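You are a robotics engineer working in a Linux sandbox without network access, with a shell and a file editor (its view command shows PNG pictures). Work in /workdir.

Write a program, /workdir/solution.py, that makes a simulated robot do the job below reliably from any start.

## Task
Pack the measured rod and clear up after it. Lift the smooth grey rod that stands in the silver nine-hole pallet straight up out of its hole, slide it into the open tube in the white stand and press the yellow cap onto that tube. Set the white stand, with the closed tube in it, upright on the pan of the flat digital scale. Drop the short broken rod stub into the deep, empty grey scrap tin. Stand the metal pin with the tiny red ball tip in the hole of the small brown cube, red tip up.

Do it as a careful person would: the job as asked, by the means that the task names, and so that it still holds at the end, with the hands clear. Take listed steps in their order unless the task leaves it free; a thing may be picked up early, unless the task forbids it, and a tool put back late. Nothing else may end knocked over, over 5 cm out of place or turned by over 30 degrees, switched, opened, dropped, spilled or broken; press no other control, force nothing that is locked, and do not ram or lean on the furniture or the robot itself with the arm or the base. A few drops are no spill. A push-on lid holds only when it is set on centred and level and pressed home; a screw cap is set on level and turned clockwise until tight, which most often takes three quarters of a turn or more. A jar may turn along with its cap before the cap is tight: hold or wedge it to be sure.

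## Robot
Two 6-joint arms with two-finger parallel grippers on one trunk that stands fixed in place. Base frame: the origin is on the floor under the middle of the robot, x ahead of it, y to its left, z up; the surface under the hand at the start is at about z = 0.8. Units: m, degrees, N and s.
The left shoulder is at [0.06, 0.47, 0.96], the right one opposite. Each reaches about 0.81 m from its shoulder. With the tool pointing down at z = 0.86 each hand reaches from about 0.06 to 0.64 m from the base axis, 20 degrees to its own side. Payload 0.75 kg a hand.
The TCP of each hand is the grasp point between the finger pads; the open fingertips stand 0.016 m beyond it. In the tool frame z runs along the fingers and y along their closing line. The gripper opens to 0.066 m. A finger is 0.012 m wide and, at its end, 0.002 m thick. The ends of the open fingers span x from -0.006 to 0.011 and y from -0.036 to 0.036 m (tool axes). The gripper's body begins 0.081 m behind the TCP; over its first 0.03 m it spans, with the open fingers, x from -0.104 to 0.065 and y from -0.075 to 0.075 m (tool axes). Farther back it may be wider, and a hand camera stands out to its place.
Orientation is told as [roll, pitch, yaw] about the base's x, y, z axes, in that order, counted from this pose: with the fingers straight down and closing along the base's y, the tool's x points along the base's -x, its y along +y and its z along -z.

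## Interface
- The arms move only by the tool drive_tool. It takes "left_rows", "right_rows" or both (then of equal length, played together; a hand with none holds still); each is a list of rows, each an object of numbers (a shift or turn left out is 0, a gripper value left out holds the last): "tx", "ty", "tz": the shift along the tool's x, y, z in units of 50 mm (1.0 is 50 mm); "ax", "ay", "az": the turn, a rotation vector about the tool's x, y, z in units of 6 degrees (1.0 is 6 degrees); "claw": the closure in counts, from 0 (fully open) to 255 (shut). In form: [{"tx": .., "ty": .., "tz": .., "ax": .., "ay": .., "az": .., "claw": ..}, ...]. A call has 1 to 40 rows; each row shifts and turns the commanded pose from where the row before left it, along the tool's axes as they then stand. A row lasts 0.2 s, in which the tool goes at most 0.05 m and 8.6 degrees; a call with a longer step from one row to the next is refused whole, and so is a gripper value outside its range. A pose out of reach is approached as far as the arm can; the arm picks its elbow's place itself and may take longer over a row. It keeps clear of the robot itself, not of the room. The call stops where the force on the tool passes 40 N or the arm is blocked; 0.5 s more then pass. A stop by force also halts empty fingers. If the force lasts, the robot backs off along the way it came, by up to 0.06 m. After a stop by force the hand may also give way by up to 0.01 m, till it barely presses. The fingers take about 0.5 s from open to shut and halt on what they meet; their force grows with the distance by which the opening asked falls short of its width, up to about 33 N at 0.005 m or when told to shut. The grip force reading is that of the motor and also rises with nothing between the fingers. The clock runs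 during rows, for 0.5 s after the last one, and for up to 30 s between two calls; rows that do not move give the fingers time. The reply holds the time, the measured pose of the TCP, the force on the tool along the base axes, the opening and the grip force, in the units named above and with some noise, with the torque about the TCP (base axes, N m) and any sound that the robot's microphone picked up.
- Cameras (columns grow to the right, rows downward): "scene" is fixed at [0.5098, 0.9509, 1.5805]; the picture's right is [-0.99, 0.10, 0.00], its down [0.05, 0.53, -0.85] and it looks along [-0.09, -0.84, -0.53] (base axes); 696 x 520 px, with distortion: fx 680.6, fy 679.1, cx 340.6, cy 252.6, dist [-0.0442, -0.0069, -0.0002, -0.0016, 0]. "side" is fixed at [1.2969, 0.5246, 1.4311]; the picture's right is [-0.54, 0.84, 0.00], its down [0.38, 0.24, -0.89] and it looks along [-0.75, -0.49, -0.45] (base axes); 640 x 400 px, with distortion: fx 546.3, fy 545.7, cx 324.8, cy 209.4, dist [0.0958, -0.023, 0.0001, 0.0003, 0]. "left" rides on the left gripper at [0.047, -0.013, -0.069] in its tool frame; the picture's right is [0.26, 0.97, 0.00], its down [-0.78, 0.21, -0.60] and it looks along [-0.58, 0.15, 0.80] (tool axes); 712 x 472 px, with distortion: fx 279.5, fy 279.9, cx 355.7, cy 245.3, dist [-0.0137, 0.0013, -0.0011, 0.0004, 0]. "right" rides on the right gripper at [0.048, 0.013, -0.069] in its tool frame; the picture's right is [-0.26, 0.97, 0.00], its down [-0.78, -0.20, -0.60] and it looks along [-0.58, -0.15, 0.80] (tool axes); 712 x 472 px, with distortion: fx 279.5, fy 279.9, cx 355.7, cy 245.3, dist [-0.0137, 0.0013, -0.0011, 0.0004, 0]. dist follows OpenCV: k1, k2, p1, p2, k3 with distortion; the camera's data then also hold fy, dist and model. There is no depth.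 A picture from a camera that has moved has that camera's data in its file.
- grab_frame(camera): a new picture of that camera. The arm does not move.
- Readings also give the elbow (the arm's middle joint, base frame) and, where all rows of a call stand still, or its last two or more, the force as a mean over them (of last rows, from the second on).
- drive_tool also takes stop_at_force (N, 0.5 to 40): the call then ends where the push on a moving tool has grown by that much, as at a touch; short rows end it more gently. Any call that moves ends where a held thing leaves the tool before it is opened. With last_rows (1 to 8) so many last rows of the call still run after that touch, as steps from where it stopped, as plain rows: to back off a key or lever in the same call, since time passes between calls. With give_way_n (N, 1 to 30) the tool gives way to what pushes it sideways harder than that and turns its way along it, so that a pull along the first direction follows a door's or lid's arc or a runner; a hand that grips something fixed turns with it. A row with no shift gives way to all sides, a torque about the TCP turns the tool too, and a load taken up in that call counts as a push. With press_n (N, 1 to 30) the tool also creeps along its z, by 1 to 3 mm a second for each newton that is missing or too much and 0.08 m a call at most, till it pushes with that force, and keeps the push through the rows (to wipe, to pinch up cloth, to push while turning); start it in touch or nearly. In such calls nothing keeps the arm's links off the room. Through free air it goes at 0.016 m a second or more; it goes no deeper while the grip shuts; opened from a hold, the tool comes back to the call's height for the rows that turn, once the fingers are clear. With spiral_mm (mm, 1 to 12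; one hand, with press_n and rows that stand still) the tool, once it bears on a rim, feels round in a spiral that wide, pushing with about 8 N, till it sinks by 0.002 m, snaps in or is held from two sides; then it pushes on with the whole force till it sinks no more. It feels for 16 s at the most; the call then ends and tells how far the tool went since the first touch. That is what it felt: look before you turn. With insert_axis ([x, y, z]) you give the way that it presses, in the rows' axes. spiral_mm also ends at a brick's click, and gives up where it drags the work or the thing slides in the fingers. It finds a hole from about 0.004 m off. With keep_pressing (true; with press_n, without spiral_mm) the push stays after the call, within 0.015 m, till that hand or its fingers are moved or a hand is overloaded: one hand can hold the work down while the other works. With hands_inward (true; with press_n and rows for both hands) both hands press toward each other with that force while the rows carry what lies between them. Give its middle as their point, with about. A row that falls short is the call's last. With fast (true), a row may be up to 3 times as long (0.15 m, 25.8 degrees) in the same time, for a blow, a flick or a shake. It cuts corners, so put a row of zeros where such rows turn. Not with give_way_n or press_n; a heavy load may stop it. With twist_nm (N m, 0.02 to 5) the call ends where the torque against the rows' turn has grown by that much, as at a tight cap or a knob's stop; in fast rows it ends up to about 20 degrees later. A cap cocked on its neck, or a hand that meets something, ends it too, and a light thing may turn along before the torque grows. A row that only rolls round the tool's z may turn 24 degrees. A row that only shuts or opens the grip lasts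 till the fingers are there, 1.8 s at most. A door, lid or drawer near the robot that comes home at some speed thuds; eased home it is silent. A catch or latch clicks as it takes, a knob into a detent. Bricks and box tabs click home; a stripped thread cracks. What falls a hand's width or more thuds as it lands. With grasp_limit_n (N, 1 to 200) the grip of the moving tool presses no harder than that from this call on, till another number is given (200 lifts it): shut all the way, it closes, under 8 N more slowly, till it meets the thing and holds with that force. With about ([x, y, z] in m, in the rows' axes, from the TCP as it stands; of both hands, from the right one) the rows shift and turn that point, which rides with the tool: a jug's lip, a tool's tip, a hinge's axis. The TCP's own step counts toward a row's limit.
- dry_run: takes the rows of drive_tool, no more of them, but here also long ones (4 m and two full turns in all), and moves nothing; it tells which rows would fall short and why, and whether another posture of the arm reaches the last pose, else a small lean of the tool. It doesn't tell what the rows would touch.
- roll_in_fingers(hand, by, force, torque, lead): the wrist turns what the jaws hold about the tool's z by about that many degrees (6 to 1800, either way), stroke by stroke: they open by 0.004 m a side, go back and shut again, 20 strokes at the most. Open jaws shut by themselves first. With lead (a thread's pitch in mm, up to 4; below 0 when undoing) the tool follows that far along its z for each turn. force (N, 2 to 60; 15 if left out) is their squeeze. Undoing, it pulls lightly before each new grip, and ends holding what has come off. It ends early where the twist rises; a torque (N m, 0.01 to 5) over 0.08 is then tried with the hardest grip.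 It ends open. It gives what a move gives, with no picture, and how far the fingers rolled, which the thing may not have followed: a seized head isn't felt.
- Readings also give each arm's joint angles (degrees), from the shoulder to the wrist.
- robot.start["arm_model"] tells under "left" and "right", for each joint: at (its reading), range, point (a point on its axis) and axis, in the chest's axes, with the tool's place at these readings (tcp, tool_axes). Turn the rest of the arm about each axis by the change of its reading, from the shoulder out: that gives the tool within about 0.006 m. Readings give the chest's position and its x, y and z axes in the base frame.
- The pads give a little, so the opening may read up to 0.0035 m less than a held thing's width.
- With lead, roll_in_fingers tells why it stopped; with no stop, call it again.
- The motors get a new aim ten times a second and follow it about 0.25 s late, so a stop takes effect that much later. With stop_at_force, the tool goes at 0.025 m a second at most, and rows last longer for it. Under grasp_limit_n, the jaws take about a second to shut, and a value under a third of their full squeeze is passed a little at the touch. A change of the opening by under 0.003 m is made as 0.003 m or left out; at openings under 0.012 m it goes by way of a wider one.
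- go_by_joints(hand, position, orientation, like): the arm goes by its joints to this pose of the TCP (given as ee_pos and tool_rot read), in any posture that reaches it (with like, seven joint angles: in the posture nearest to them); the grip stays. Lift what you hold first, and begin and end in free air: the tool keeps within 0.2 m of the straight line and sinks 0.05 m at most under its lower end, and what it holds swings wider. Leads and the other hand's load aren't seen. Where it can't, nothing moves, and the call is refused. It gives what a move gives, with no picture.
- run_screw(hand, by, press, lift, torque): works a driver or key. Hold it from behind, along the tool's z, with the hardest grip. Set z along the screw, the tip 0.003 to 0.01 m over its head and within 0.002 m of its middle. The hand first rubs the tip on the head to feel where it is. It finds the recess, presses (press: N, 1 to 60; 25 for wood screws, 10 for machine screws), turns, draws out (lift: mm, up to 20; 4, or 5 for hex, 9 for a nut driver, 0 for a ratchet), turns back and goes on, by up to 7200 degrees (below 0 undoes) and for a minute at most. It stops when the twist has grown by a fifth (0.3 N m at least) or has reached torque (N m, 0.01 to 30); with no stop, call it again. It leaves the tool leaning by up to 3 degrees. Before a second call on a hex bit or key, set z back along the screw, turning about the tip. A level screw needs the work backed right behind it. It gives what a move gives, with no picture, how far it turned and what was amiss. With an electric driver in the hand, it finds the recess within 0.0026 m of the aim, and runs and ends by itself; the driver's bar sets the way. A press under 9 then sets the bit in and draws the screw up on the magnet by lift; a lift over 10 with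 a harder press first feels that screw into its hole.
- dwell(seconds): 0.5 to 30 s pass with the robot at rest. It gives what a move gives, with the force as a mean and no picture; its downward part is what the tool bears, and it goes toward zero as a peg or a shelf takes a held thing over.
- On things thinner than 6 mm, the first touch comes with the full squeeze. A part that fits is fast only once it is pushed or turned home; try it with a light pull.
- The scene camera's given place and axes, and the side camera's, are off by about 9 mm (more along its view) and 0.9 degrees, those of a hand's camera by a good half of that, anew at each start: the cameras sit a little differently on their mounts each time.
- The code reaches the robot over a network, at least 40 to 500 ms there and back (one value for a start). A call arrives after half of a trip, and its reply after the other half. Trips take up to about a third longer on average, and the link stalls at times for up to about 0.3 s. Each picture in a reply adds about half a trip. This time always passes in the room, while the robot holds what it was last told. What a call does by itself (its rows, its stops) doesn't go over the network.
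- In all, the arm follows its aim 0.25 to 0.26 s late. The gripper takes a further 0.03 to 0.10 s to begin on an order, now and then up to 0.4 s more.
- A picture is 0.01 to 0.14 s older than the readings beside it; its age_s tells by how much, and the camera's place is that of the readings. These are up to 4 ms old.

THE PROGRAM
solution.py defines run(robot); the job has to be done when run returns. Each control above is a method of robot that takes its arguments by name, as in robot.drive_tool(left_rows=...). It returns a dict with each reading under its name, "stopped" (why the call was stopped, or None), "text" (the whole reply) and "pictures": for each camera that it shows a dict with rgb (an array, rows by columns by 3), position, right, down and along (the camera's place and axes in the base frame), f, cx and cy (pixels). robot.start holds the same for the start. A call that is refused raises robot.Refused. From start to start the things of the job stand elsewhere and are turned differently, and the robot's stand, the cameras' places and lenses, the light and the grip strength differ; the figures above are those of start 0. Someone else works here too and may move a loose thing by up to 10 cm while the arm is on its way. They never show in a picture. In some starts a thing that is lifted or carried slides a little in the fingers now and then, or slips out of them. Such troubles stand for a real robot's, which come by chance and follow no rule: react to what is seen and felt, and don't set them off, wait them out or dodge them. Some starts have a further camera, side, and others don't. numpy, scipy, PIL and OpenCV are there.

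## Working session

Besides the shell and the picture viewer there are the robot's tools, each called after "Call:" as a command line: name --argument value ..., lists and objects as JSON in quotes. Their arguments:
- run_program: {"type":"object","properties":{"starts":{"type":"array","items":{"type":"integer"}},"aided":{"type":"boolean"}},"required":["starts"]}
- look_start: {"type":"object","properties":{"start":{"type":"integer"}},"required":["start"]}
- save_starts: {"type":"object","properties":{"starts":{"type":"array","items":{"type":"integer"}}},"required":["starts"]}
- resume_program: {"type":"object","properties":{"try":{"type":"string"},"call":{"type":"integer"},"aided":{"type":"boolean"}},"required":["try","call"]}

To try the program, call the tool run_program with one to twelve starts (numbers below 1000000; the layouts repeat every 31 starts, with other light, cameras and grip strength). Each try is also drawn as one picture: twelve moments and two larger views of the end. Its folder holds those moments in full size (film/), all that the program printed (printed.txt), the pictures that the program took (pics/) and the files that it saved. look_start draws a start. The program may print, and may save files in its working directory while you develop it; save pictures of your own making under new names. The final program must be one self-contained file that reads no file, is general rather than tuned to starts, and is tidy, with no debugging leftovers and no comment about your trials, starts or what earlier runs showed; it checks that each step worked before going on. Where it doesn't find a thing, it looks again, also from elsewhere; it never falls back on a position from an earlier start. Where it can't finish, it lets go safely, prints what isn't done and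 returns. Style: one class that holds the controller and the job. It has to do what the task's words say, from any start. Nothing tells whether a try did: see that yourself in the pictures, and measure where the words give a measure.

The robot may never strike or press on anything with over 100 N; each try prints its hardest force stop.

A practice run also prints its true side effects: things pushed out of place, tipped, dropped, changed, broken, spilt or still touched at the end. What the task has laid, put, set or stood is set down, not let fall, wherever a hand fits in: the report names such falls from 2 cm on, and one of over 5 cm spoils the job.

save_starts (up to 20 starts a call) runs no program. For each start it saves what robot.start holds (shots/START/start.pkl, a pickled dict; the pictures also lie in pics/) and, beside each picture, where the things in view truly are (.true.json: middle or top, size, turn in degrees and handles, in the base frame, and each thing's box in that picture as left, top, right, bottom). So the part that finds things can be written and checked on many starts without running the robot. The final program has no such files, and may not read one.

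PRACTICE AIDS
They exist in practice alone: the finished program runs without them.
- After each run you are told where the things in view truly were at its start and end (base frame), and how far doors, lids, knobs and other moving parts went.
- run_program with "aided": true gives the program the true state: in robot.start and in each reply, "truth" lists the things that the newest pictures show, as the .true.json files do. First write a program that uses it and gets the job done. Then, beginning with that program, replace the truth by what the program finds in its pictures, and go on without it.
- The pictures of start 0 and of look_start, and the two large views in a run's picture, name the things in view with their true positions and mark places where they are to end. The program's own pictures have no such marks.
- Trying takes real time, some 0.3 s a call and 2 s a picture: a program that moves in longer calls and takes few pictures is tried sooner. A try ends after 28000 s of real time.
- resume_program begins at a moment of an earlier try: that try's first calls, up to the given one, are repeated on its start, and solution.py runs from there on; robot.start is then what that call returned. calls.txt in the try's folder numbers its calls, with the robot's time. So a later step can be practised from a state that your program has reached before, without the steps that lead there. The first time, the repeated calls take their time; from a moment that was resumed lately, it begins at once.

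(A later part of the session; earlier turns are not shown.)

```bash
cd /workdir && ls -la && wc -l src/*.py && cat dev/build.sh; ls dev
```

```text
total 120
drwxr-xr-x  9 agent agent  4096 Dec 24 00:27 .
drwxr-xr-x 22 root  root   4096 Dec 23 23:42 ..
drwxr-xr-x  2 agent agent  4096 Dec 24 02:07 __pycache__
drwxr-xr-x  3 agent agent  4096 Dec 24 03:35 dev
-rw-r--r--  1 agent agent 74024 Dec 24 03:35 job.py
drwxr-xr-x  2 agent agent  4096 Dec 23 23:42 pics
drwxr-xr-x 50 agent agent  4096 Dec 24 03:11 runs
drwxr-xr-x 42 agent agent  4096 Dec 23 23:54 shots
-rw-r--r--  1 agent agent  1986 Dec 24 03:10 solution.py
drwxr-xr-x  2 agent agent  4096 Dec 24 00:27 src
drwxr-xr-x  3 agent agent  4096 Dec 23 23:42 start0
  177 src/10_base.py
  143 src/20_shapes.py
  207 src/30_vision.py
  337 src/40_model.py
  300 src/50_move.py
  312 src/60_job.py
    4 src/90_run.py
 1480 total
#!/bin/sh
cd /workdir && cat src/*.py > job.py && python3 -c "import job"
__pycache__
acc.py
ba.py
build.sh
ed.py
err.py
fake.py
fine.py
fit1.py
fit1.txt
fitplay.py
fk
fric.py
fric2.py
fric3.py
fric4.py
hand.py
held.py
ih2.py
inhand.py
jl.py
kin.py
l2.py
land.py
lay.py
layouts.py
lg
m0.png
m1.png
ov.py
pal.py
sheet.py
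show.py
sw.py
sw2.py
sw3.py
sw4.py
t1.py
t2.py
tq.py
tr.py
troubles.py
vis.py
vis_gamma.py
wrap.py
z.py
```

```bash
cd /workdir && cat src/10_base.py src/20_shapes.py
```

```text
"""Pack the measured rod and clear up after it.

The program keeps one model of the bench: a tree of poses (arm bases, joint offsets, hands, cameras
and things) with a common covariance. Every picture of a hand camera corrects that model, by fitting
the outlines of the things to the edges in the picture. So the arms are calibrated while the things
are found, and what a hand holds is measured in the fingers before it is put anywhere.

Lengths are in mm, with z counted from the bench top. Angles are in radians unless marked DEG.
"""
import copy
import itertools
from types import SimpleNamespace as Record

import cv2
import numpy as np
from scipy import fft
from scipy.spatial import ConvexHull, KDTree
from scipy.spatial.transform import Rotation

DEG = np.pi / 180
HANDS = ("right", "left")
BENCH_TOP = np.array([0.0, 0.0, 800.0])
UP = np.array([0.0, 0.0, 1.0])


def first(entry):
    return entry[0]


def require(condition, setback):
    if not condition:
        raise RuntimeError(setback)


# ---------------------------------------------------------------- poses

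def frame(rotation, position=(0, 0, 0)):
    pose = np.eye(4)
    pose[:3, :3], pose[:3, 3] = rotation, position
    return pose


def shift(x=0.0, y=0.0, z=0.0):
    return frame(np.eye(3), (x, y, z))


def turn(x=0.0, y=0.0, z=0.0):
    """The pose that turns by a rotation vector."""
    return frame(cv2.Rodrigues(np.array([x, y, z], float))[0])


def invert(pose):
    return frame(pose[:3, :3].T, -pose[:3, :3].T @ pose[:3, 3])


def carry(pose, points):
    return np.asarray(points) @ pose[:3, :3].T + pose[:3, 3]


def to_step(pose):
    """A pose as six numbers: its shift and its rotation vector."""
    return np.concatenate([pose[:3, 3], Rotation.from_matrix(pose[:3, :3]).as_rotvec()])


def from_step(step):
    return shift(*step[:3]) @ turn(*step[3:])


def adjoint(pose):
    """Takes a small step in a pose's own axes to the same step in its parent's axes."""
    result = np.zeros((6, 6))
    result[:3, :3] = result[3:, 3:] = pose[:3, :3]
    result[:3, 3:] = np.cross(pose[:3, 3], pose[:3, :3].T).T
    return result


def length(vectors):
    return np.linalg.norm(vectors, axis=-1)


def unit(vectors):
    return vectors / (np.linalg.norm(vectors, axis=-1, keepdims=True) + 1e-12)


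def direction(start, end):
    return unit((end - start)[:3, 3])


def tilt(pose):
    """The angle between a thing's axis and the vertical."""
    return np.arccos(np.clip(pose[2, 2], -1, 1))


def pointing(heading, lean):
    """A hand that points down, with its fingers swung out by lean toward heading."""
    return turn(z=heading) @ turn(y=np.pi - lean)


def spread(across, up, tip, spin):
    """Standard deviations of a pose, from mm and degrees."""
    return np.array([across, across, up, tip * DEG, tip * DEG, spin * DEG])


# ---------------------------------------------------------------- arms

JOINT_AXES = np.eye(3)[[2, 1, 1, 2, 1, 2]]
JOINT_LOW = np.array([-120, -60, 38, -110, 14, -168]) * DEG
JOINT_HIGH = np.array([120, 68, 150, 110, 116, 168]) * DEG


def read_pose(reply, hand):
    rotation = Rotation.from_euler("xyz", reply[hand + "_tool_rot"], degrees=True).as_matrix()
    return frame(rotation, 1000 * np.array(reply[hand + "_ee_pos"]) - BENCH_TOP) @ turn(y=np.pi)


def read_camera(shot):
    axes = np.array([shot["right"], shot["down"], shot["along"]]).T
    return frame(Rotation.from_matrix(axes).as_matrix(), 1000 * np.array(shot["position"]) - BENCH_TOP)


def read_links(start, hand):
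    """The shifts that lead to each of an arm's six joints, and from the last one to the TCP."""
    model = start["arm_model"][hand]
    shoulder, elbow, wrist = 1000 * np.array(model["point"])[[1, 3, 5]]
    swing = np.array(model["axis"][0]) * model["at"][0] * DEG
    links = np.zeros((7, 3))
    links[0] = shoulder + 1000 * np.array(start["chest position"]) - BENCH_TOP
    links[2] = (elbow - shoulder) @ (turn(*swing) @ turn(y=model["at"][1] * DEG))[:3, :3] * [1, 0, 1]
    links[3, 2] = length(wrist - elbow)
    links[6, 2] = length(1000 * np.array(model["tcp"]) - wrist)
    return links


def forward(links, joints):
    """The pose of the TCP, and the step that each joint gives it."""
    pose, steps = np.eye(4), []
    for link, axis, angle in zip(links, JOINT_AXES, joints):
        pose = pose @ shift(*link) @ turn(*axis * angle)
        steps.append(adjoint(pose)[:, 3:] @ axis)
    return pose @ shift(*links[6]), np.array(steps).T


def backward(links, pose, least_bend=0.0):
    """The joint angles for a pose of the TCP; the arm is stretched toward one out of reach."""
    x, y, z = pose[:3, 3] - links[6, 2] * pose[:3, 2] - links[0]
    upper, fore, crank = length(links[2]), links[3, 2], np.arctan2(links[2, 0], links[2, 2])
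    stretch = (x * x + y * y + z * z - upper ** 2 - fore ** 2) / (2 * upper * fore)
    bend = np.arccos(np.clip(stretch, -1, np.cos(least_bend)))
    waist, elbow = np.arctan2(y, x), bend + crank
    shoulder = np.arctan2(np.hypot(x, y), z) - np.arctan2(fore * np.sin(bend), upper + fore * np.cos(bend)) - crank
    wrist = turn(y=-shoulder - elbow) @ turn(z=-waist) @ pose
    return np.array([waist, shoulder, elbow, np.arctan2(wrist[1, 2], wrist[0, 2]), tilt(wrist),
                     np.arctan2(wrist[2, 1], -wrist[2, 0])])


def paced(postures):
    """A path of postures, slowed down where the arm is stretched: its friction reads as a large force there."""
    path = []
    for last, joints in zip(postures, postures[1:]):
        pace = max((min(last[2], joints[2]) - 38 * DEG) / 7, 1 * DEG)
        path += list(np.linspace(last, joints, 2 + int(abs(joints[2] - last[2]) / pace))[1:])
    return path


def strain(joints):
    """How awkward a posture is; infinite outside the joints' working range."""
    room = np.minimum(joints - JOINT_LOW, JOINT_HIGH - joints)
    if room.min() < 0:
        return np.inf
    return 3 * np.exp(-room / (8 * DEG)).sum() + joints[3] ** 2 + 0.1 * joints[5] ** 2


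def clumsiness(joints):
    """The same for fine work, which a stretched arm does badly."""
    return strain(joints) + (max(0, 85 - joints[2] / DEG) / 18) ** 2


# ---------------------------------------------------------------- shapes

# A tint weighs red, green and blue so that the inside of an outline comes out above its outside.
ANY = np.zeros(3)
BRIGHT = np.ones(3) / 3
DARK = -BRIGHT
YELLOW = np.array([0.5, 0.5, -1.0])
BROWN = np.array([1.0, 0.0, -1.0])
RED = np.array([1.0, -0.6, -0.4])

PALLET_TOP, PALLET_HOLE_FLOOR, PALLET_PITCH = 64.0, 44.0, 42.0
PALLET_HOLES = [(PALLET_PITCH * i, PALLET_PITCH * j) for i in (-1, 0, 1) for j in (-1, 0, 1)]
STAND_TOP, TUBE_TOP, TUBE_FLOOR = 40.0, 94.2, 9.5
CUBE_TOP, CUBE_FLOOR = 40.0, 8.0
SCALE_TOP, TIN_TOP, TIN_FLOOR = 18.0, 75.5, 4.0
ROD_LENGTH, CAP_HEIGHT, CAP_HOME, STUB_LENGTH = 100.0, 28.2, 87.0, 30.0
PAN = shift(18, 0, SCALE_TOP)


def circle(radius, x=0.0, y=0.0, z=0.0, count=48):
    angles = np.arange(count) * 2 * np.pi / count
    return np.c_[x + radius * np.cos(angles), y + radius * np.sin(angles), np.full(count, z)]


def plate(half_x, half_y, radius, z):
    """A rectangle with round corners."""
    arc = circle(radius, z=z, count=24)
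    corners = [(1, 1), (-1, 1), (-1, -1), (1, -1)]
    return np.vstack([np.roll(arc, -6 * i, 0)[:7] + [x * (half_x - radius), y * (half_y - radius), 0]
                      for i, (x, y) in enumerate(corners)])


def block(half_x, half_y, height, radius):
    """A box with round edges."""
    angles = np.linspace(0, 1.5, 5)
    return np.vstack([plate(half_x - inset, half_y - inset, radius - inset, z)
                      for inset, rise in zip(radius * (1 - np.cos(angles)), radius * (1 - np.sin(angles)))
                      for z in (rise, height - rise)])


def lathe(*profile):
    return np.vstack([circle(radius, z=z) for radius, z in profile])


def face(points, tint, group=0, rim=False):
    """A flat outline that looks along the thing's z; of a rim, only the near side counts.

    Each group of outlines weighs alike in a match.
    """
    return Record(points=points, tint=tint, group=group, above=-np.inf, planes=None, rim=rim)


def solid(points, tint, group=0, above=-np.inf):
    """A convex body, whose silhouette counts from the height above on."""
    normals = np.vstack([circle(1, count=16), UP, -UP])
    return Record(points=points, tint=tint, group=group, above=above, rim=False,
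                  planes=np.c_[normals, (points @ normals.T).max(0)])


def outside(planes, points):
    """About how far points lie outside a convex body."""
    return (planes[:, :3] @ points.T - planes[:, 3:]).max(0)


def shape(top, period, *parts, mouth=0.0, blur=0.3):
    """A thing with its top face at the height top. It looks the same every period degrees (0: round).

    Its edges are seen within blur pixels; polished metal mirrors its surroundings and needs more.
    """
    skin = []
    solids = [part for part in parts if part.planes is not None]
    for part in solids:
        ticks = [np.linspace(low, high, 2 * int((high - low) / 14) + 3)
                 for low, high in zip(part.points.min(0), part.points.max(0))]
        grid = np.stack(np.meshgrid(*ticks), -1).reshape(-1, 3)
        skin.append(grid[(np.abs(outside(part.planes, grid) + 1) < 2.5) & (length(grid[:, :2]) >= mouth)])
    mouths = [solid(lathe((mouth, top - 1), (mouth, top)), ANY)] if mouth else []
    return Record(top=top, period=period, parts=parts, solids=solids, skin=np.vstack(skin), mouths=mouths, blur=blur,
                  width=np.ptp(solids[0].points[:, 1]))


SHAPES = {
    "pallet": shape(PALLET_TOP, 180,
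                    solid(np.vstack([plate(72, 72, 16, z) for z in (10, PALLET_TOP - 1)]), ANY, above=np.inf),
                    face(plate(72, 72, 16, 63.9), BRIGHT),
                    *[face(circle(9.1, x, y, 64.1), DARK, 1) for x, y in PALLET_HOLES],
                    *[face(circle(4.2, x, y, 64), DARK, 1) for x in (-21, 21) for y in (-61, 61)]),
    "scale": shape(SCALE_TOP, 360,
                   solid(np.vstack([plate(109, 84, 19, z) for z in (4, SCALE_TOP - 1)]), ANY, above=np.inf),
                   face(plate(109.1, 84.15, 19, 17.3), BRIGHT),
                   face(circle(9.5, -86.4, -55, 19.1), DARK, 1)),
    "stand": shape(STAND_TOP, 180,
                   solid(block(70, 19.85, STAND_TOP, 2.8), BRIGHT, above=8),
                   *[face(circle(10.5, x, 0, STAND_TOP), DARK, 1) for x in (-50, 50)]),
    "cube": shape(CUBE_TOP, 90,
                  solid(block(19.75, 19.75, CUBE_TOP, 2.75), BROWN, above=8),
                  face(circle(5.95, z=CUBE_TOP), DARK, 1)),
    "tin": shape(TIN_TOP, 0,
                 solid(lathe((39.8, 0), (42.1, TIN_TOP)), ANY),
                 face(circle(40.1, z=TIN_TOP), DARK, 1), mouth=38),
    "cap": shape(CAP_HEIGHT, 0,
                 solid(lathe((12.35, 0), (12.35, CAP_HEIGHT - 1), (11.35, CAP_HEIGHT)), YELLOW),
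                 face(circle(11.35, z=CAP_HEIGHT), ANY, 1, rim=True)),
    "tube": shape(TUBE_TOP, 0,
                  solid(lathe((9.5, STAND_TOP), (9.5, TUBE_TOP)), ANY, above=45),
                  face(circle(6.55, z=TUBE_TOP), DARK, 1)),
    "rod": shape(ROD_LENGTH, 0,
                 solid(lathe((5, 0), (5, ROD_LENGTH)), ANY),
                 face(circle(5, z=ROD_LENGTH), BRIGHT, 1, rim=True), blur=0.8),
    "pin": shape(88, 0,
                 solid(lathe((5, 0), (5, 70), (1.5, 77)), ANY),
                 solid(lathe(*[(2.8 * np.sin(a), 85.5 - 2.8 * np.cos(a)) for a in np.linspace(0.05, 3.1, 11)]), RED, 1),
                 blur=0.8),
    "stub": shape(STUB_LENGTH, 0,
                  solid(lathe((5.85, 0), (5.85, STUB_LENGTH)), ANY),
                  face(circle(5.85, z=STUB_LENGTH), ANY, 1), blur=0.5),
}


def hull(*sections):
    """A convex body through rectangles (z, x from, x to, y from, y to)."""
    corners = np.array([(x, y, z) for z, *sides in sections for x in sides[:2] for y in sides[2:]], float)
    return Record(points=corners, planes=np.unique(ConvexHull(corners).equations.round(6), axis=0) * [1, 1, 1, -1])


def carry_planes(pose, planes):
    normals = planes[:, :3] @ pose[:3, :3].T
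    return np.c_[normals, planes[:, 3] + normals @ pose[:3, 3]]


FINGER = [hull((16, -4, 8.5, 0, 3), (-33, -14, 20, 2, 21)),
          hull((-33, -14, 20, 2, 21), (-45, -20, 31, 3, 25), (-60, -25, 33, 3, 28), (-81, -25, 33, 3, 28))]
PALM = [hull((-81, -104, 65, -75, 75), (-140, -104, 65, -75, 75), (-220, -45, 45, -45, 45)),
        hull((-66, 38, 62, -30, 30), (-81, 33, 65, -30, 30))]


def fingers(gap):
    """The bodies of both fingers in the tool's axes."""
    sides = [np.diag([1, side, 1, 1]) @ shift(y=gap / 2) for side in (1, -1)]
    return [Record(points=carry(side, body.points), planes=carry_planes(side, body.planes))
            for side in sides for body in FINGER]
```

```bash
cd /workdir && cat src/30_vision.py
```

```text
# ---------------------------------------------------------------- pictures

GAMMA = 2.2
MATCH = 0.6
FIT_SLACK = np.diag(spread(0.4, 0.4, 0.3, 0.3) ** 2)


def develop(shot):
    """A picture in linear light, with its gradients, its grain and its lens."""
    rgb = shot["rgb"].astype(np.float32)
    soft = cv2.GaussianBlur(rgb, (0, 0), 1.1)
    slopes = [cv2.Sobel(soft, cv2.CV_32F, *order, scale=1 / 8) for order in ((1, 0), (0, 1))]
    return Record(soft=soft, slopes=slopes, light=cv2.GaussianBlur((rgb / 255) ** GAMMA, (0, 0), 0.6),
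                  grain=1.5 + 3 * np.median(np.abs(slopes[0])), size=np.array(rgb.shape[1::-1]),
                  focal=np.array([shot["f"], shot["fy"]]), centre=np.array([shot["cx"], shot["cy"]]),
                  distortion=shot["dist"][:4])


def project(picture, points):
    """The pixels of points given in the camera's axes."""
    x, y = np.moveaxis(points[..., :2] / np.maximum(points[..., 2:], 1), -1, 0)
    k1, k2, p1, p2 = picture.distortion
    square = np.minimum(x * x + y * y, 4)
    gain = 1 + square * (k1 + k2 * square) + 2 * (square < 4) * (p1 * y + p2 * x)
    return np.stack([x * gain + p2 * square, y * gain + p1 * square], -1) * picture.focal + picture.centre


def sample(image, pixels):
    return cv2.remap(image, pixels.astype(np.float32), None, cv2.INTER_LINEAR, borderMode=cv2.BORDER_REPLICATE)


def crosses(planes, rays):
    """Which of the rays from the origin pass through a convex body."""
    rates = planes[:, :3] @ rays.T + 1e-9
    reach = planes[:, 3:] / rates
    return np.where(rates < 0, reach, 0).max(0, initial=0) < np.where(rates > 0, reach, 1).min(0, initial=1)


def in_sight(picture, points, blockers):
    """Which points lie in the picture and behind no blocker: a convex body, with its mouth if it is hollow."""
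    pixels = project(picture, points)
    seen = (points[:, 2] > 20) & (pixels > 4).all(1) & (pixels < picture.size - 5).all(1)
    for body, *mouths in blockers:
        rays = points[seen] - 2 * unit(points[seen])
        seen[seen] = np.any([~crosses(body, rays)] + [crosses(mouth, rays) for mouth in mouths], axis=0)
    return seen


def outline(thing, view, spacing):
    """Marks on a thing's outlines, spacing (an angle) apart, for its pose view in the camera's axes.

    A mark is a row of point, tangent (both in the thing's axes), tint and group.
    """
    marks = [np.zeros((0, 10))]
    for part in thing.parts:
        seen = carry(view, part.points)
        ahead = seen[:, 2] > 10
        if ahead.mean() < 0.4:
            continue
        if part.planes is not None:
            flat = (1000 * seen[ahead, :2] / seen[ahead, 2:]).astype(np.float32)
            ring = part.points[ahead][cv2.convexHull(flat, returnPoints=False)[:, 0]]
        elif -view[:3, 2] @ seen[0] * np.ptp(part.points[:, 0]) > 0.7 * spacing * length(seen.mean(0)) ** 2:
            ring = part.points[::-1]
        else:
            continue
        ring = np.vstack([ring, ring[:1]])
        run = np.r_[0, np.cumsum(length(np.diff(unit(carry(view, ring)), axis=0)))]
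        count = int(np.clip(run[-1] / spacing, 12, 200))
        stops = (np.arange(count) + 0.5) * run[-1] / count
        points = np.stack([np.interp(stops, run, column) for column in ring.T], 1)
        tangents = unit(np.diff(ring, axis=0)[np.searchsorted(run, stops) - 1])
        rows = np.c_[points, tangents, np.tile([*part.tint, part.group], (count, 1))]
        if part is thing.parts[0] and thing.width < 30:
            rows[np.abs(tangents[:, 2]) < 0.7, 9] = 2
        near = ((invert(view)[:2, 3] - points[:, :2]) * points[:, :2]).sum(1) > 0
        marks.append(rows[near if part.rim else points[:, 2] >= part.above])
    return np.vstack(marks)


def worth(marks):
    """Weights for marks, such that small groups are not drowned by large ones."""
    groups = marks[:, 9].astype(int)
    weights = 1 / np.sqrt(np.bincount(groups)[groups])
    return weights / weights.sum()


def lay(picture, marks, view):
    """The marks' pixels, their outward normals, and how far a step of the thing moves them along these."""
    points = carry(view, marks[:, :3])
    pixels = project(picture, points)
    along = unit(project(picture, carry(view, marks[:, :3] + 0.01 * marks[:, 3:6])) - pixels)
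    normals = along[:, ::-1] * [1, -1]
    across = normals * picture.focal / points[:, 2:]
    pull = np.c_[across, -(across * points[:, :2]).sum(1) / points[:, 2]] @ view[:3, :3]
    return pixels, normals, np.c_[pull, np.cross(marks[:, :3], pull)]


def contrast(marks, falls):
    """The strength of each mark's kind of edge, from the colours' outward falls (mark, place, colour)."""
    tints = marks[:, None, 6:9]
    return np.where(tints.any(2), (falls * tints).sum(2), np.sqrt((falls ** 2).mean(2)))


def gradients(picture, marks, pixels, normals):
    """The strength of each mark's kind of edge at pixels (mark, place), across the outline and along it."""
    right, down = (sample(slope, pixels) for slope in picture.slopes)
    x, y = normals.astype(np.float32).T[:, :, None, None]
    return contrast(marks, -right * x - down * y).clip(0), np.abs(contrast(marks, right * y - down * x))


def scan(picture, marks, believed, doubt):
    """Try a grid of poses along the ways in which doubt moves the marks most, and give the best one."""
    marks = marks[::1 + len(marks) // 100]
    pixels, normals, _ = lay(picture, marks, believed)
    ways = np.linalg.cholesky(doubt).T
    moves = 100 * np.array([project(picture, carry(believed @ from_step(way / 100), marks[:, :3])) - pixels
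                            for way in ways])
    mixes, sizes, _ = np.linalg.svd(moves.reshape(6, -1) / np.sqrt(len(marks)), full_matrices=False)
    counts = np.minimum((sizes[:3] * [2, 2, 1]).astype(int), [28, 28, 3])
    ticks = [3 * np.arange(-count, count + 1) / max(count, 1) for count in counts]
    trials = np.stack(np.meshgrid(*ticks), -1).reshape(-1, 3) @ mixes[:, :3].T
    across, along = gradients(picture, marks, pixels[:, None] + trials @ moves.transpose(1, 0, 2), normals)
    score = worth(marks) @ (across ** 2 / (across ** 2 + 4 * along ** 2 + picture.grain ** 2))
    return believed @ from_step(trials[np.argmax(score * (1 - length(trials) ** 2 / 80))] @ ways)


def edges(picture, marks, pixels, normals, reach):
    """For each mark: how far out its edge lies, how clear it is (0 to 1), and how much brighter inside."""
    ticks = np.arange(-np.ceil(reach) - 1, np.ceil(reach) + 1.1, 0.5)
    lines = pixels[:, None] + ticks[:, None] * normals[:, None]
    beside = (normals[:, ::-1] * [1, -1])[:, None]
    light = sum(sample(picture.light, lines + side * beside) for side in (-1, 0, 1)) / 3
    to_grey = 255 / GAMMA * (light.mean((1, 2), keepdims=True) + 1e-3) ** (1 / GAMMA - 1)
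    strength = contrast(marks, (light[:, :-2] - light[:, 2:]) * to_grey)
    inner, middle, outer = strength[:, :-2], strength[:, 1:-1], strength[:, 2:]
    peaks = (middle >= inner) & (middle > outer) & (middle > picture.grain)
    best = (peaks * np.sqrt(np.abs(middle)) * np.exp(-0.8 * (ticks[2:-2] / reach) ** 2)).argmax(1)
    at = np.arange(len(marks)), best
    found = peaks.any(1)
    offsets = ticks[best + 2] + (inner[at] - outer[at]) / np.minimum(inner[at] - 2 * middle[at] + outer[at], -1e-6) / 4
    within, without = light[:, :-4][at].mean(1), light[:, 4:][at].mean(1)
    return found * offsets, found * np.clip(middle[at] / 15, 0, 1), (within - without) / (within + without + 1e-3)


def fit_outline(picture, marks, view, believed, doubt, blur):
    """Move a thing from the pose view until its marks lie on edges; doubt is the covariance of believed.

    Gives the pose, what the edges alone tell of it (weight and pull), and the share of marks matched.
    A seventh unknown takes up the glare that makes bright things look larger.
    """
    prior = np.zeros((7, 7))
    prior[:6, :6], prior[6, 6] = np.linalg.inv(doubt), 1 / 0.4 ** 2
    slopes = lay(picture, marks, view)[2]
    widest = np.sqrt(((slopes @ doubt) * slopes).sum(1).max())
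    trust = min(1, 25 / len(marks)) / blur ** 2
    for reach in np.r_[np.geomspace(np.clip(widest, 3, 7), 2, 4), 2]:
        pixels, normals, slopes = lay(picture, marks, view)
        offsets, clear, glare = edges(picture, marks, pixels, normals, reach)
        slopes = np.c_[slopes, glare]
        back = np.r_[to_step(invert(view) @ believed), 0]
        step = np.zeros(7)
        for width in (0.6, 0.4, 0.3, 0.3):
            weighted = slopes.T * trust * clear / (1 + ((offsets - slopes @ step) / (width * reach)) ** 2)
            weight, pull = weighted @ slopes, weighted @ offsets
            step = np.linalg.solve(weight + prior, pull + prior @ back)
        last, view = view, view @ from_step(step[:6])
    across, along = gradients(picture, marks, (pixels + offsets[:, None] * normals)[:, None], normals)
    near = np.abs(offsets - slopes @ step) < 0.8 + 0.2 * length(slopes[:, :3])
    groups = marks[:, 9].astype(int)
    counts = np.bincount(groups)
    shares = np.bincount(groups, near & (clear > 0) & (across > 1.5 * along)[:, 0]) / np.maximum(counts, 1)
    leak = weight[:6, 6] / (weight[6, 6] + prior[6, 6])
    surprise = back @ prior @ back
    return Record(view=last, weight=weight[:6, :6] - np.outer(leak, weight[6, :6]), pull=pull[:6] - leak * pull[6],
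                  match=np.average(shares, weights=np.minimum(counts, 12)) * (surprise < 40), surprise=surprise)


def edge_map(picture, points, tint):
    """Edges at a grid of points (camera's axes), as complex numbers that hold twice their direction."""
    colours = sample(picture.soft, project(picture, points))
    if tint.min() < 0 < tint.max():
        colours = (colours @ tint)[..., None]
    along_x, along_y = np.gradient(colours, axis=(0, 1))
    slopes = along_x + 1j * along_y
    return (slopes ** 2).mean(2) / ((np.abs(slopes) ** 2).mean(2) + picture.grain ** 2)


def best_places(field, cell, marks, yaws, count):
    """Where marks seen from above fit an edge map best: rows of score, cell indices and yaw."""
    size = [fft.next_fast_len(side) for side in field.shape]
    spectrum = fft.fft2(field.astype(np.complex64), size)
    points, normals = (marks[:, 0] + 1j * marks[:, 1]) / cell, marks[:, 4] - 1j * marks[:, 3]
    best, best_yaw = np.zeros(size, np.float32), np.zeros(size)
    for yaw in yaws:
        turned = points * np.exp(1j * yaw)
        template = np.zeros(size, np.complex64)
        np.add.at(template, (np.rint(turned.real).astype(int), np.rint(turned.imag).astype(int)),
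                  worth(marks) * (normals * np.exp(1j * yaw)) ** 2)
        score = fft.ifft2(spectrum * fft.fft2(template).conj()).real
        best_yaw[score > best] = yaw
        best = np.maximum(best, score)
    rows, columns = np.nonzero((best == cv2.dilate(best, np.ones((9, 9)))) & (best > 0.05))
    places = np.c_[best[rows, columns], rows, columns, best_yaw[rows, columns]]
    return places[np.argsort(-places[:, 0])[:count]]
```

```bash
cd /workdir && cat src/40_model.py
```

```text
# ---------------------------------------------------------------- the job

OPEN = 66.0
OPENINGS = {"rod": 34.0, "cap": 48.0, "stand": 60.0, "stub": 30.0, "pin": 26.0}
# The right arm's base fixes where the model's bench lies and how it is turned.
BASE_DOUBT = {"right": spread(0.1, 4, 0.5, 0.01), "left": spread(8, 4, 0.5, 1)}
JOINT_DOUBT = np.array([0.01, 0.6, 0.6, 3, 2, 2.5]) * DEG
PLAY = spread(0.3, 0.3, 0.07, 0.07)
# A joint sags past its command by SAG. It sticks until it is wound up by STICK, and creeps in over CREEP seconds.
SAG = np.array([0.0, 0.6, 0.0, 0.0, 0.15, 0.0]) * DEG
STICK = np.array([0.16, 1.05, 0.36, 0.18, 0.2, 0.18]) * DEG
NOTICE = np.array([0.06, 0.15, 0.1, 0.2, 0.1, 0.2]) * DEG
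CREEP = np.array([12.0, 40.0, 8.0, 10.0, 8.0, 10.0])
CRUISE = 180.0
SIGHT_LINE = unit(np.array([0.0, -0.45, 1.0]))
WORK_AREA = np.array([[200, -580], [760, 420]])
PAD, TOES = np.array([1.0, 0.0, 4.0]), np.array([[-4.0, 0.0, 16.0], [8.5, 0.0, 16.0]])
ATTEMPTS = 8
# What a thing sits in or on when it is in its place, and the height of its foot there.
SEATS = {"tube": ("stand", 0.0), "rod": ("tube", TUBE_FLOOR), "cap": ("tube", CAP_HOME), "pin": ("cube", CUBE_FLOOR)}
# A thing enters its seat tipped by some degrees, so that one edge catches first, and about along the camera's
# line of sight, on which its place is known least. The route of its foot is in (mm past the middle, mm over the rim).
ENTRIES = {
    "rod": Record(tip=0, route=[(-15, 22), (-7, 10), (3, -4.5)], depth=11),
    "cap": Record(tip=-16, route=[(-1, 25), (-1.5, 12), (-4.5, 6), (-2, 1.2), (4, -0.5)], depth=5.5),
    "pin": Record(tip=19, route=[(-15, 21), (-7.5, 10), (-3, 3.5), (1.7, -1.5)], depth=11),
}
SURVEY = [(460, -330), (460, -450), (330, -330), (460, -200), (340, -100), (580, -130), (560, 30), (400, 100)]
UPRIGHT, LYING, UPSIDE_DOWN = turn(), turn(y=np.pi / 2), turn(y=np.pi)
# The ways in which the small things may rest, each with the height of what they rest on.
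RESTS = {
    "rod": [(LYING, floor) for floor in (0.0, SCALE_TOP, PALLET_TOP)] + [(UPRIGHT, 0.0)],
    "pin": [(LYING, floor) for floor in (PALLET_TOP, 0.0, SCALE_TOP)] + [(UPRIGHT, 0.0)],
    "cap": [(rest, floor) for floor in (0.0, SCALE_TOP) for rest in (UPRIGHT, LYING)],
    "stub": [(rest, floor) for floor in (0.0, TIN_FLOOR, SCALE_TOP) for rest in (UPRIGHT, LYING)],
    "stand": [(UPRIGHT, floor) for floor in (0.0, SCALE_TOP)],
    "tube": [],
}


class Packer:
    """The controller and the job."""

    def __init__(self, robot):
        self.robot = robot
        self.reply = robot.start
        self.links = {hand: read_links(robot.start, hand) for hand in HANDS}
        self.command = {hand: read_pose(robot.start, hand) for hand in HANDS}
        self.windup = {hand: np.zeros(6) for hand in HANDS}
        self.searches = dict.fromkeys(SHAPES, 0)
        self.nodes = {}
        self.covariance = np.zeros((0, 0))
        for hand in HANDS:
            shoulder = shift(*self.links[hand][0])
            mount = invert(self.command[hand]) @ read_camera(robot.start["pictures"][hand])
            self.add_node(hand + " base", None, shoulder, BASE_DOUBT[hand])
            self.add_node(hand + " arm", hand + " base", invert(shoulder), JOINT_DOUBT)
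            self.nodes[hand + " arm"].joints = self.joints(hand)
            self.add_node(hand, hand + " arm", np.eye(4), PLAY)
            self.add_node(hand + " camera", hand, mount, spread(3.5, 5, 0.5, 0.5))
        self.add_node("scene camera", None, read_camera(robot.start["pictures"]["scene"]), spread(12, 20, 1.2, 1.2))
        for name in SHAPES:
            self.add_node(name, None, np.eye(4), np.zeros(6))

    # ------------------------------------------------------------ the model

    def add_node(self, name, parent, pose, deviations):
        span = slice(len(self.covariance), len(self.covariance) + 6)
        self.nodes[name] = Record(parent=parent, pose=pose, span=span, known=False, joints=None, offsets=np.zeros(6))
        self.covariance = np.pad(self.covariance, (0, 6))
        self.covariance[span, span] = np.diag(deviations ** 2)

    def chain(self, name):
        """A node's pose over the bench, and the step that each unknown of the model gives it."""
        if name is None:
            return np.eye(4), np.zeros((6, len(self.covariance)))
        node = self.nodes[name]
        pose, steps = self.chain(node.parent)
        pose = pose @ node.pose
        steps[:, node.span] = adjoint(pose)
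        if node.joints is not None:
            tool, by_joint = forward(self.links[name.split()[0]], node.joints + node.offsets)
            steps[:, node.span] @= by_joint
            pose = pose @ tool
        return pose, steps

    def relative(self, origin, name):
        """The same for a node as seen from another one, with the steps in its own axes."""
        (base, base_steps), (pose, steps) = self.chain(origin), self.chain(name)
        return invert(base) @ pose, adjoint(invert(pose)) @ (steps - base_steps)

    def pose(self, name, origin=None):
        return invert(self.chain(origin)[0]) @ self.chain(name)[0]

    def top(self, name):
        return carry(self.pose(name), UP * SHAPES[name].top)

    def middle(self, name):
        return carry(self.pose(name), UP * SHAPES[name].top * (0.5 if tilt(self.pose(name)) > 1 else 1))

    def lineage(self, name):
        """A thing, after the things that carry it."""
        return self.lineage(self.nodes[name].parent) + [name] if name in SHAPES else []

    def known(self):
        return [name for name in SHAPES if all(self.nodes[each].known for each in self.lineage(name))]

    def riders(self, name):
        """The known things that move with a node."""
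        direct = [other for other in self.known() if self.nodes[other].parent == name]
        return direct + [rider for other in direct for rider in self.riders(other)]

    def put(self, name, parent, pose, deviations):
        """Begin anew with a thing, at a pose in its parent's axes."""
        node = self.nodes[name]
        node.parent, node.pose, node.known = parent, pose, True
        self.covariance[node.span] = self.covariance[:, node.span] = 0
        self.loosen(name, deviations)

    def seat(self, name):
        """Take a thing to be in its seat."""
        parent, height = SEATS[name]
        self.put(name, parent, shift(z=height), spread(0.7, 3 if name == "cap" else 0.3, 0.7, 1))

    def others(self, name):
        """The known things that don't move with a node."""
        return [other for other in self.known() if other != name and other not in self.riders(name)]

    def loosen(self, name, deviations, about=None):
        """Allow for a thing having moved, in the axes of the pose about (else upright ones at its foot)."""
        pose, span = self.pose(name), self.nodes[name].span
        steps = adjoint(invert(pose) @ (shift(*pose[:3, 3]) if about is None else about)) * deviations
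        self.covariance[span, span] += steps @ steps.T

    def attach(self, name, parent):
        """From now on a thing moves with another node."""
        node = self.nodes[name]
        change = np.eye(len(self.covariance))
        node.pose, change[node.span] = self.relative(parent, name)
        node.parent = parent
        self.covariance = change @ self.covariance @ change.T

    def assume(self, postures):
        """Set the arms' readings. What was learnt about an arm's play fades as its posture changes."""
        for hand, joints in postures.items():
            arm, play = self.nodes[hand + " arm"], self.nodes[hand]
            kept = np.exp(-length(joints - arm.joints) / (20 * DEG))
            arm.joints = joints
            play.pose = from_step(kept * to_step(play.pose))
            self.covariance[play.span] *= kept
            self.covariance[:, play.span] *= kept
            self.covariance[play.span, play.span] += (1 - kept ** 2) * np.diag(PLAY ** 2)

    def correct(self, origin, name, fit):
        """Take in a measurement of a thing's pose as seen from another node (an iterated Kalman step)."""
        taken = np.zeros(len(self.covariance))
        for _ in range(3):
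            view, steps = self.relative(origin, name)
            shared = self.covariance @ steps.T
            gain = shared @ np.linalg.inv(np.eye(6) + fit.weight @ steps @ shared)
            change = gain @ (fit.pull + fit.weight @ (to_step(invert(view) @ fit.view) + steps @ taken)) - taken
            taken += change
            for node in self.nodes.values():
                if node.joints is None:
                    node.pose = node.pose @ from_step(change[node.span])
                else:
                    node.offsets = node.offsets + change[node.span]
        self.covariance = self.covariance - gain @ fit.weight @ shared.T
        self.covariance = (self.covariance + self.covariance.T) / 2

    def snapshot(self):
        return copy.deepcopy((self.nodes, self.covariance))

    def restore(self, snapshot):
        self.nodes, self.covariance = copy.deepcopy(snapshot)

    # ------------------------------------------------------------ seeing

    def blockers(self, picture, name, bench):
        """The bodies that may hide a thing, as planes in the axes of a camera that sees the bench at a pose."""
        bodies = [(bench @ self.pose(other), [part, *SHAPES[other].mouths], 0.7)
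                  for other in self.known() if other != name for part in SHAPES[other].solids]
        if picture.source in HANDS:
            gap = picture.gap + 12 * (self.nodes[name].parent == picture.source)
            bodies += [(invert(self.nodes[picture.camera].pose), [part], 1.5) for part in fingers(gap)]
        return [[carry_planes(pose, part.planes + [0, 0, 0, margin]) for part in parts] for pose, parts, margin in bodies]

    def marks_in_sight(self, picture, name, view):
        """The marks of a thing that a picture shows if it has the pose view, and their share."""
        marks = outline(SHAPES[name], view, 3 / picture.focal[0])
        seen = in_sight(picture, carry(view, marks[:, :3]), self.blockers(picture, name, view @ invert(self.pose(name))))
        return marks[seen], worth(marks) @ seen if seen.sum() >= 12 else 0.0

    def observe(self, picture, name):
        """Correct the model by where a picture shows a thing. Gives the fit, or None if it can't be seen."""
        self.assume(picture.joints)
        believed, steps = self.relative(picture.camera, name)
        doubt = steps @ self.covariance @ steps.T
        doubt += FIT_SLACK + 0.003 * np.diag(np.diag(doubt))
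        marks, shown = self.marks_in_sight(picture, name, believed)
        if shown < 0.25:
            return None
        view = scan(picture, marks, believed, doubt)
        marks, shown = self.marks_in_sight(picture, name, view)
        if shown < 0.25:
            return None
        fit = fit_outline(picture, marks, view, believed, doubt, SHAPES[name].blur)
        fit.shown = shown
        if fit.match >= MATCH:
            self.correct(picture.camera, name, fit)
        return fit

    def unsettle(self, name, extent):
        """Allow for a thing having slid in the fingers, or having been pushed where it stands."""
        parent = self.nodes[name].parent
        if parent in HANDS:
            self.loosen(name, np.array([1, 0.1, 1, 0.1 * DEG, 5 * DEG, 0.1 * DEG]) * extent, self.pose(parent) @ shift(*PAD))
            self.loosen(name, spread(0, 5, 0, 0) * extent, self.pose(name))
        elif parent is None:
            self.loosen(name, spread(7 * extent, 0.2, 0.1, 5 * extent))
        else:
            self.loosen(name, spread(0.6, 0.5, 2, 0))

    def track(self, picture, name):
        """Observe a thing, and take it as shifted only if the picture clearly says so."""
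        before = self.snapshot()
        still = self.observe(picture, name)
        if still is None:
            return None
        unmoved = self.snapshot()
        for extent in (1, 2.5) if still.match < MATCH else (1,):
            self.restore(before)
            self.unsettle(name, extent)
            moved = self.observe(picture, name)
            if moved and moved.match >= max(MATCH + 0.1 * (extent > 1), still.match + (0.1 if still.surprise < 8 else -0.05)):
                return moved
        self.restore(unmoved)
        return still

    def photograph(self, source):
        picture = develop(self.robot.grab_frame(camera=source)["pictures"][source])
        picture.source, picture.camera, picture.joints = source, source + " camera", {}
        picture.eye = self.pose(picture.camera)[:3, 3]
        if source in HANDS:
            picture.joints, picture.gap = {source: self.joints(source)}, self.gap(source)
        return picture

    def look(self, hand, *watched):
        """Take a picture and follow every known thing in it; the watched ones may have been shifted."""
        picture = self.photograph(hand)
        watched = dict.fromkeys(each for name in watched for each in self.lineage(name) if each in self.known())
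        fits = {name: self.observe(picture, name) for name in self.known() if name not in watched}
        fits.update({name: self.track(picture, name) for name in watched})
        picture.fits = {name: fit for name, fit in fits.items() if fit}
        picture.seen = {name for name, fit in picture.fits.items() if fit.match >= MATCH}
        return picture

    def bench_map(self, pictures, name, level, cell):
        """The pictures' edges, laid over one another on a level above the bench."""
        ticks = [np.arange(low, high, cell) for low, high in WORK_AREA.T]
        grid = np.stack(np.meshgrid(*ticks, level, indexing="ij"), -1)[:, :, 0]
        total, weights = 0, 0
        for picture in pictures:
            self.assume(picture.joints)
            camera = self.pose(picture.camera)
            points = carry(invert(camera), grid)
            coarse = points[2::4, 2::4]
            seen = in_sight(picture, coarse.reshape(-1, 3), self.blockers(picture, name, invert(camera)))
            steepness = (camera[2, 3] - level) / length(coarse)
            weight = cv2.resize(seen.reshape(steepness.shape) * (steepness > 0.45) * steepness ** 2, grid.shape[1::-1])
            total = total + weight * edge_map(picture, points, SHAPES[name].parts[0].tint)
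            weights = weights + weight
        return total / (weights + 0.3)

    def support(self, point):
        """The height of the surface under a point."""
        floors = {"pallet": PALLET_TOP, "scale": SCALE_TOP, "tin": TIN_FLOOR}
        tops = [floor for name, floor in floors.items() if self.nodes[name].known
                and outside(SHAPES[name].solids[0].planes, carry(invert(self.pose(name)), [[*point[:2], 14]]))[0] < 0]
        return max(tops, default=0.0)

    def overlaps(self, name, pose):
        """Whether a thing at a pose would lie inside another one."""
        core = carry(pose, np.linspace(0.2, 0.8, 7)[:, None] * UP * SHAPES[name].top)
        return any(outside(SHAPES[other].solids[0].planes, carry(invert(self.pose(other)), core)).min() < 0
                   for other in self.others(name) if not SHAPES[other].mouths)

    def guesses(self, pictures, name, rest, floor):
        """Poses at which a thing may rest on a level: rest turns it onto the side that is down."""
        thing = SHAPES[name]
        heights = carry(rest, thing.solids[0].points)[:, 2]
        lying = abs(rest[2, 2]) < 0.5
        rest = shift(lying * -thing.top / 2, 0, floor - min(heights.min(), 0)) @ rest
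        level = floor + (thing.width / 2 if lying else thing.top)
        cell = 2.5 if thing.width > 30 else 1.5
        marks = outline(thing, turn(x=np.pi) @ shift(z=-5000) @ rest, cell / 5000)
        marks[:, :3], marks[:, 3:6] = carry(rest, marks[:, :3]), marks[:, 3:6] @ rest[:3, :3].T
        yaws = np.arange(0, (360 if lying else thing.period) * DEG + 1e-6, 3 * cell / length(marks[:, :2]).max())
        poses = []
        for _, row, column, yaw in best_places(self.bench_map(pictures, name, level, cell), cell, marks, yaws, 60):
            place = WORK_AREA[0] + cell * np.array([row, column])
            pose = shift(*place) @ turn(z=yaw) @ rest
            if self.support(place) == floor and not self.overlaps(name, pose):
                poses.append(pose)
        return poses[:4]

    def options(self, pictures, name):
        """Where a thing may be, as lists of (parent, pose, deviations); the usual places come first."""
        snug = spread(0.6, 0.3, 0.6, 1)
        if name == "rod" and "pallet" in self.known():
            yield [("pallet", shift(x, y, PALLET_HOLE_FLOOR), snug) for x, y in PALLET_HOLES]
        across = 25 if len(pictures) == 1 else 4
        for rest, floor in RESTS.get(name, [(UPRIGHT, 0.0)]):
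            yield [(None, pose, spread(across, 0.2, 0.1, 4)) for pose in self.guesses(pictures, name, rest, floor)]
        parent, height = SEATS.get(name, (None, 0))
        if parent in self.known():
            yield [(parent, shift(z=level), snug) for level in [height] + [TUBE_TOP] * (name == "cap")]

    def find(self, pictures, name):
        """Search pictures for a thing, and adopt the place that they bear out best."""
        self.nodes[name].known = False
        before = best = self.snapshot()
        most = 0.0
        for options in self.options(pictures, name):
            for option in options:
                self.put(name, *option)
                fits = [fit for picture in pictures if (fit := self.observe(picture, name))]
                evidence = sum(fit.shown * (fit.match - 0.5) for fit in fits) - 0.3
                if evidence > most:
                    most, best = evidence, self.snapshot()
                self.restore(before)
            if most > 0.2 * len(pictures):
                break
        self.restore(best)
        self.assume({hand: self.joints(hand) for hand in HANDS})
        return most > 0
```

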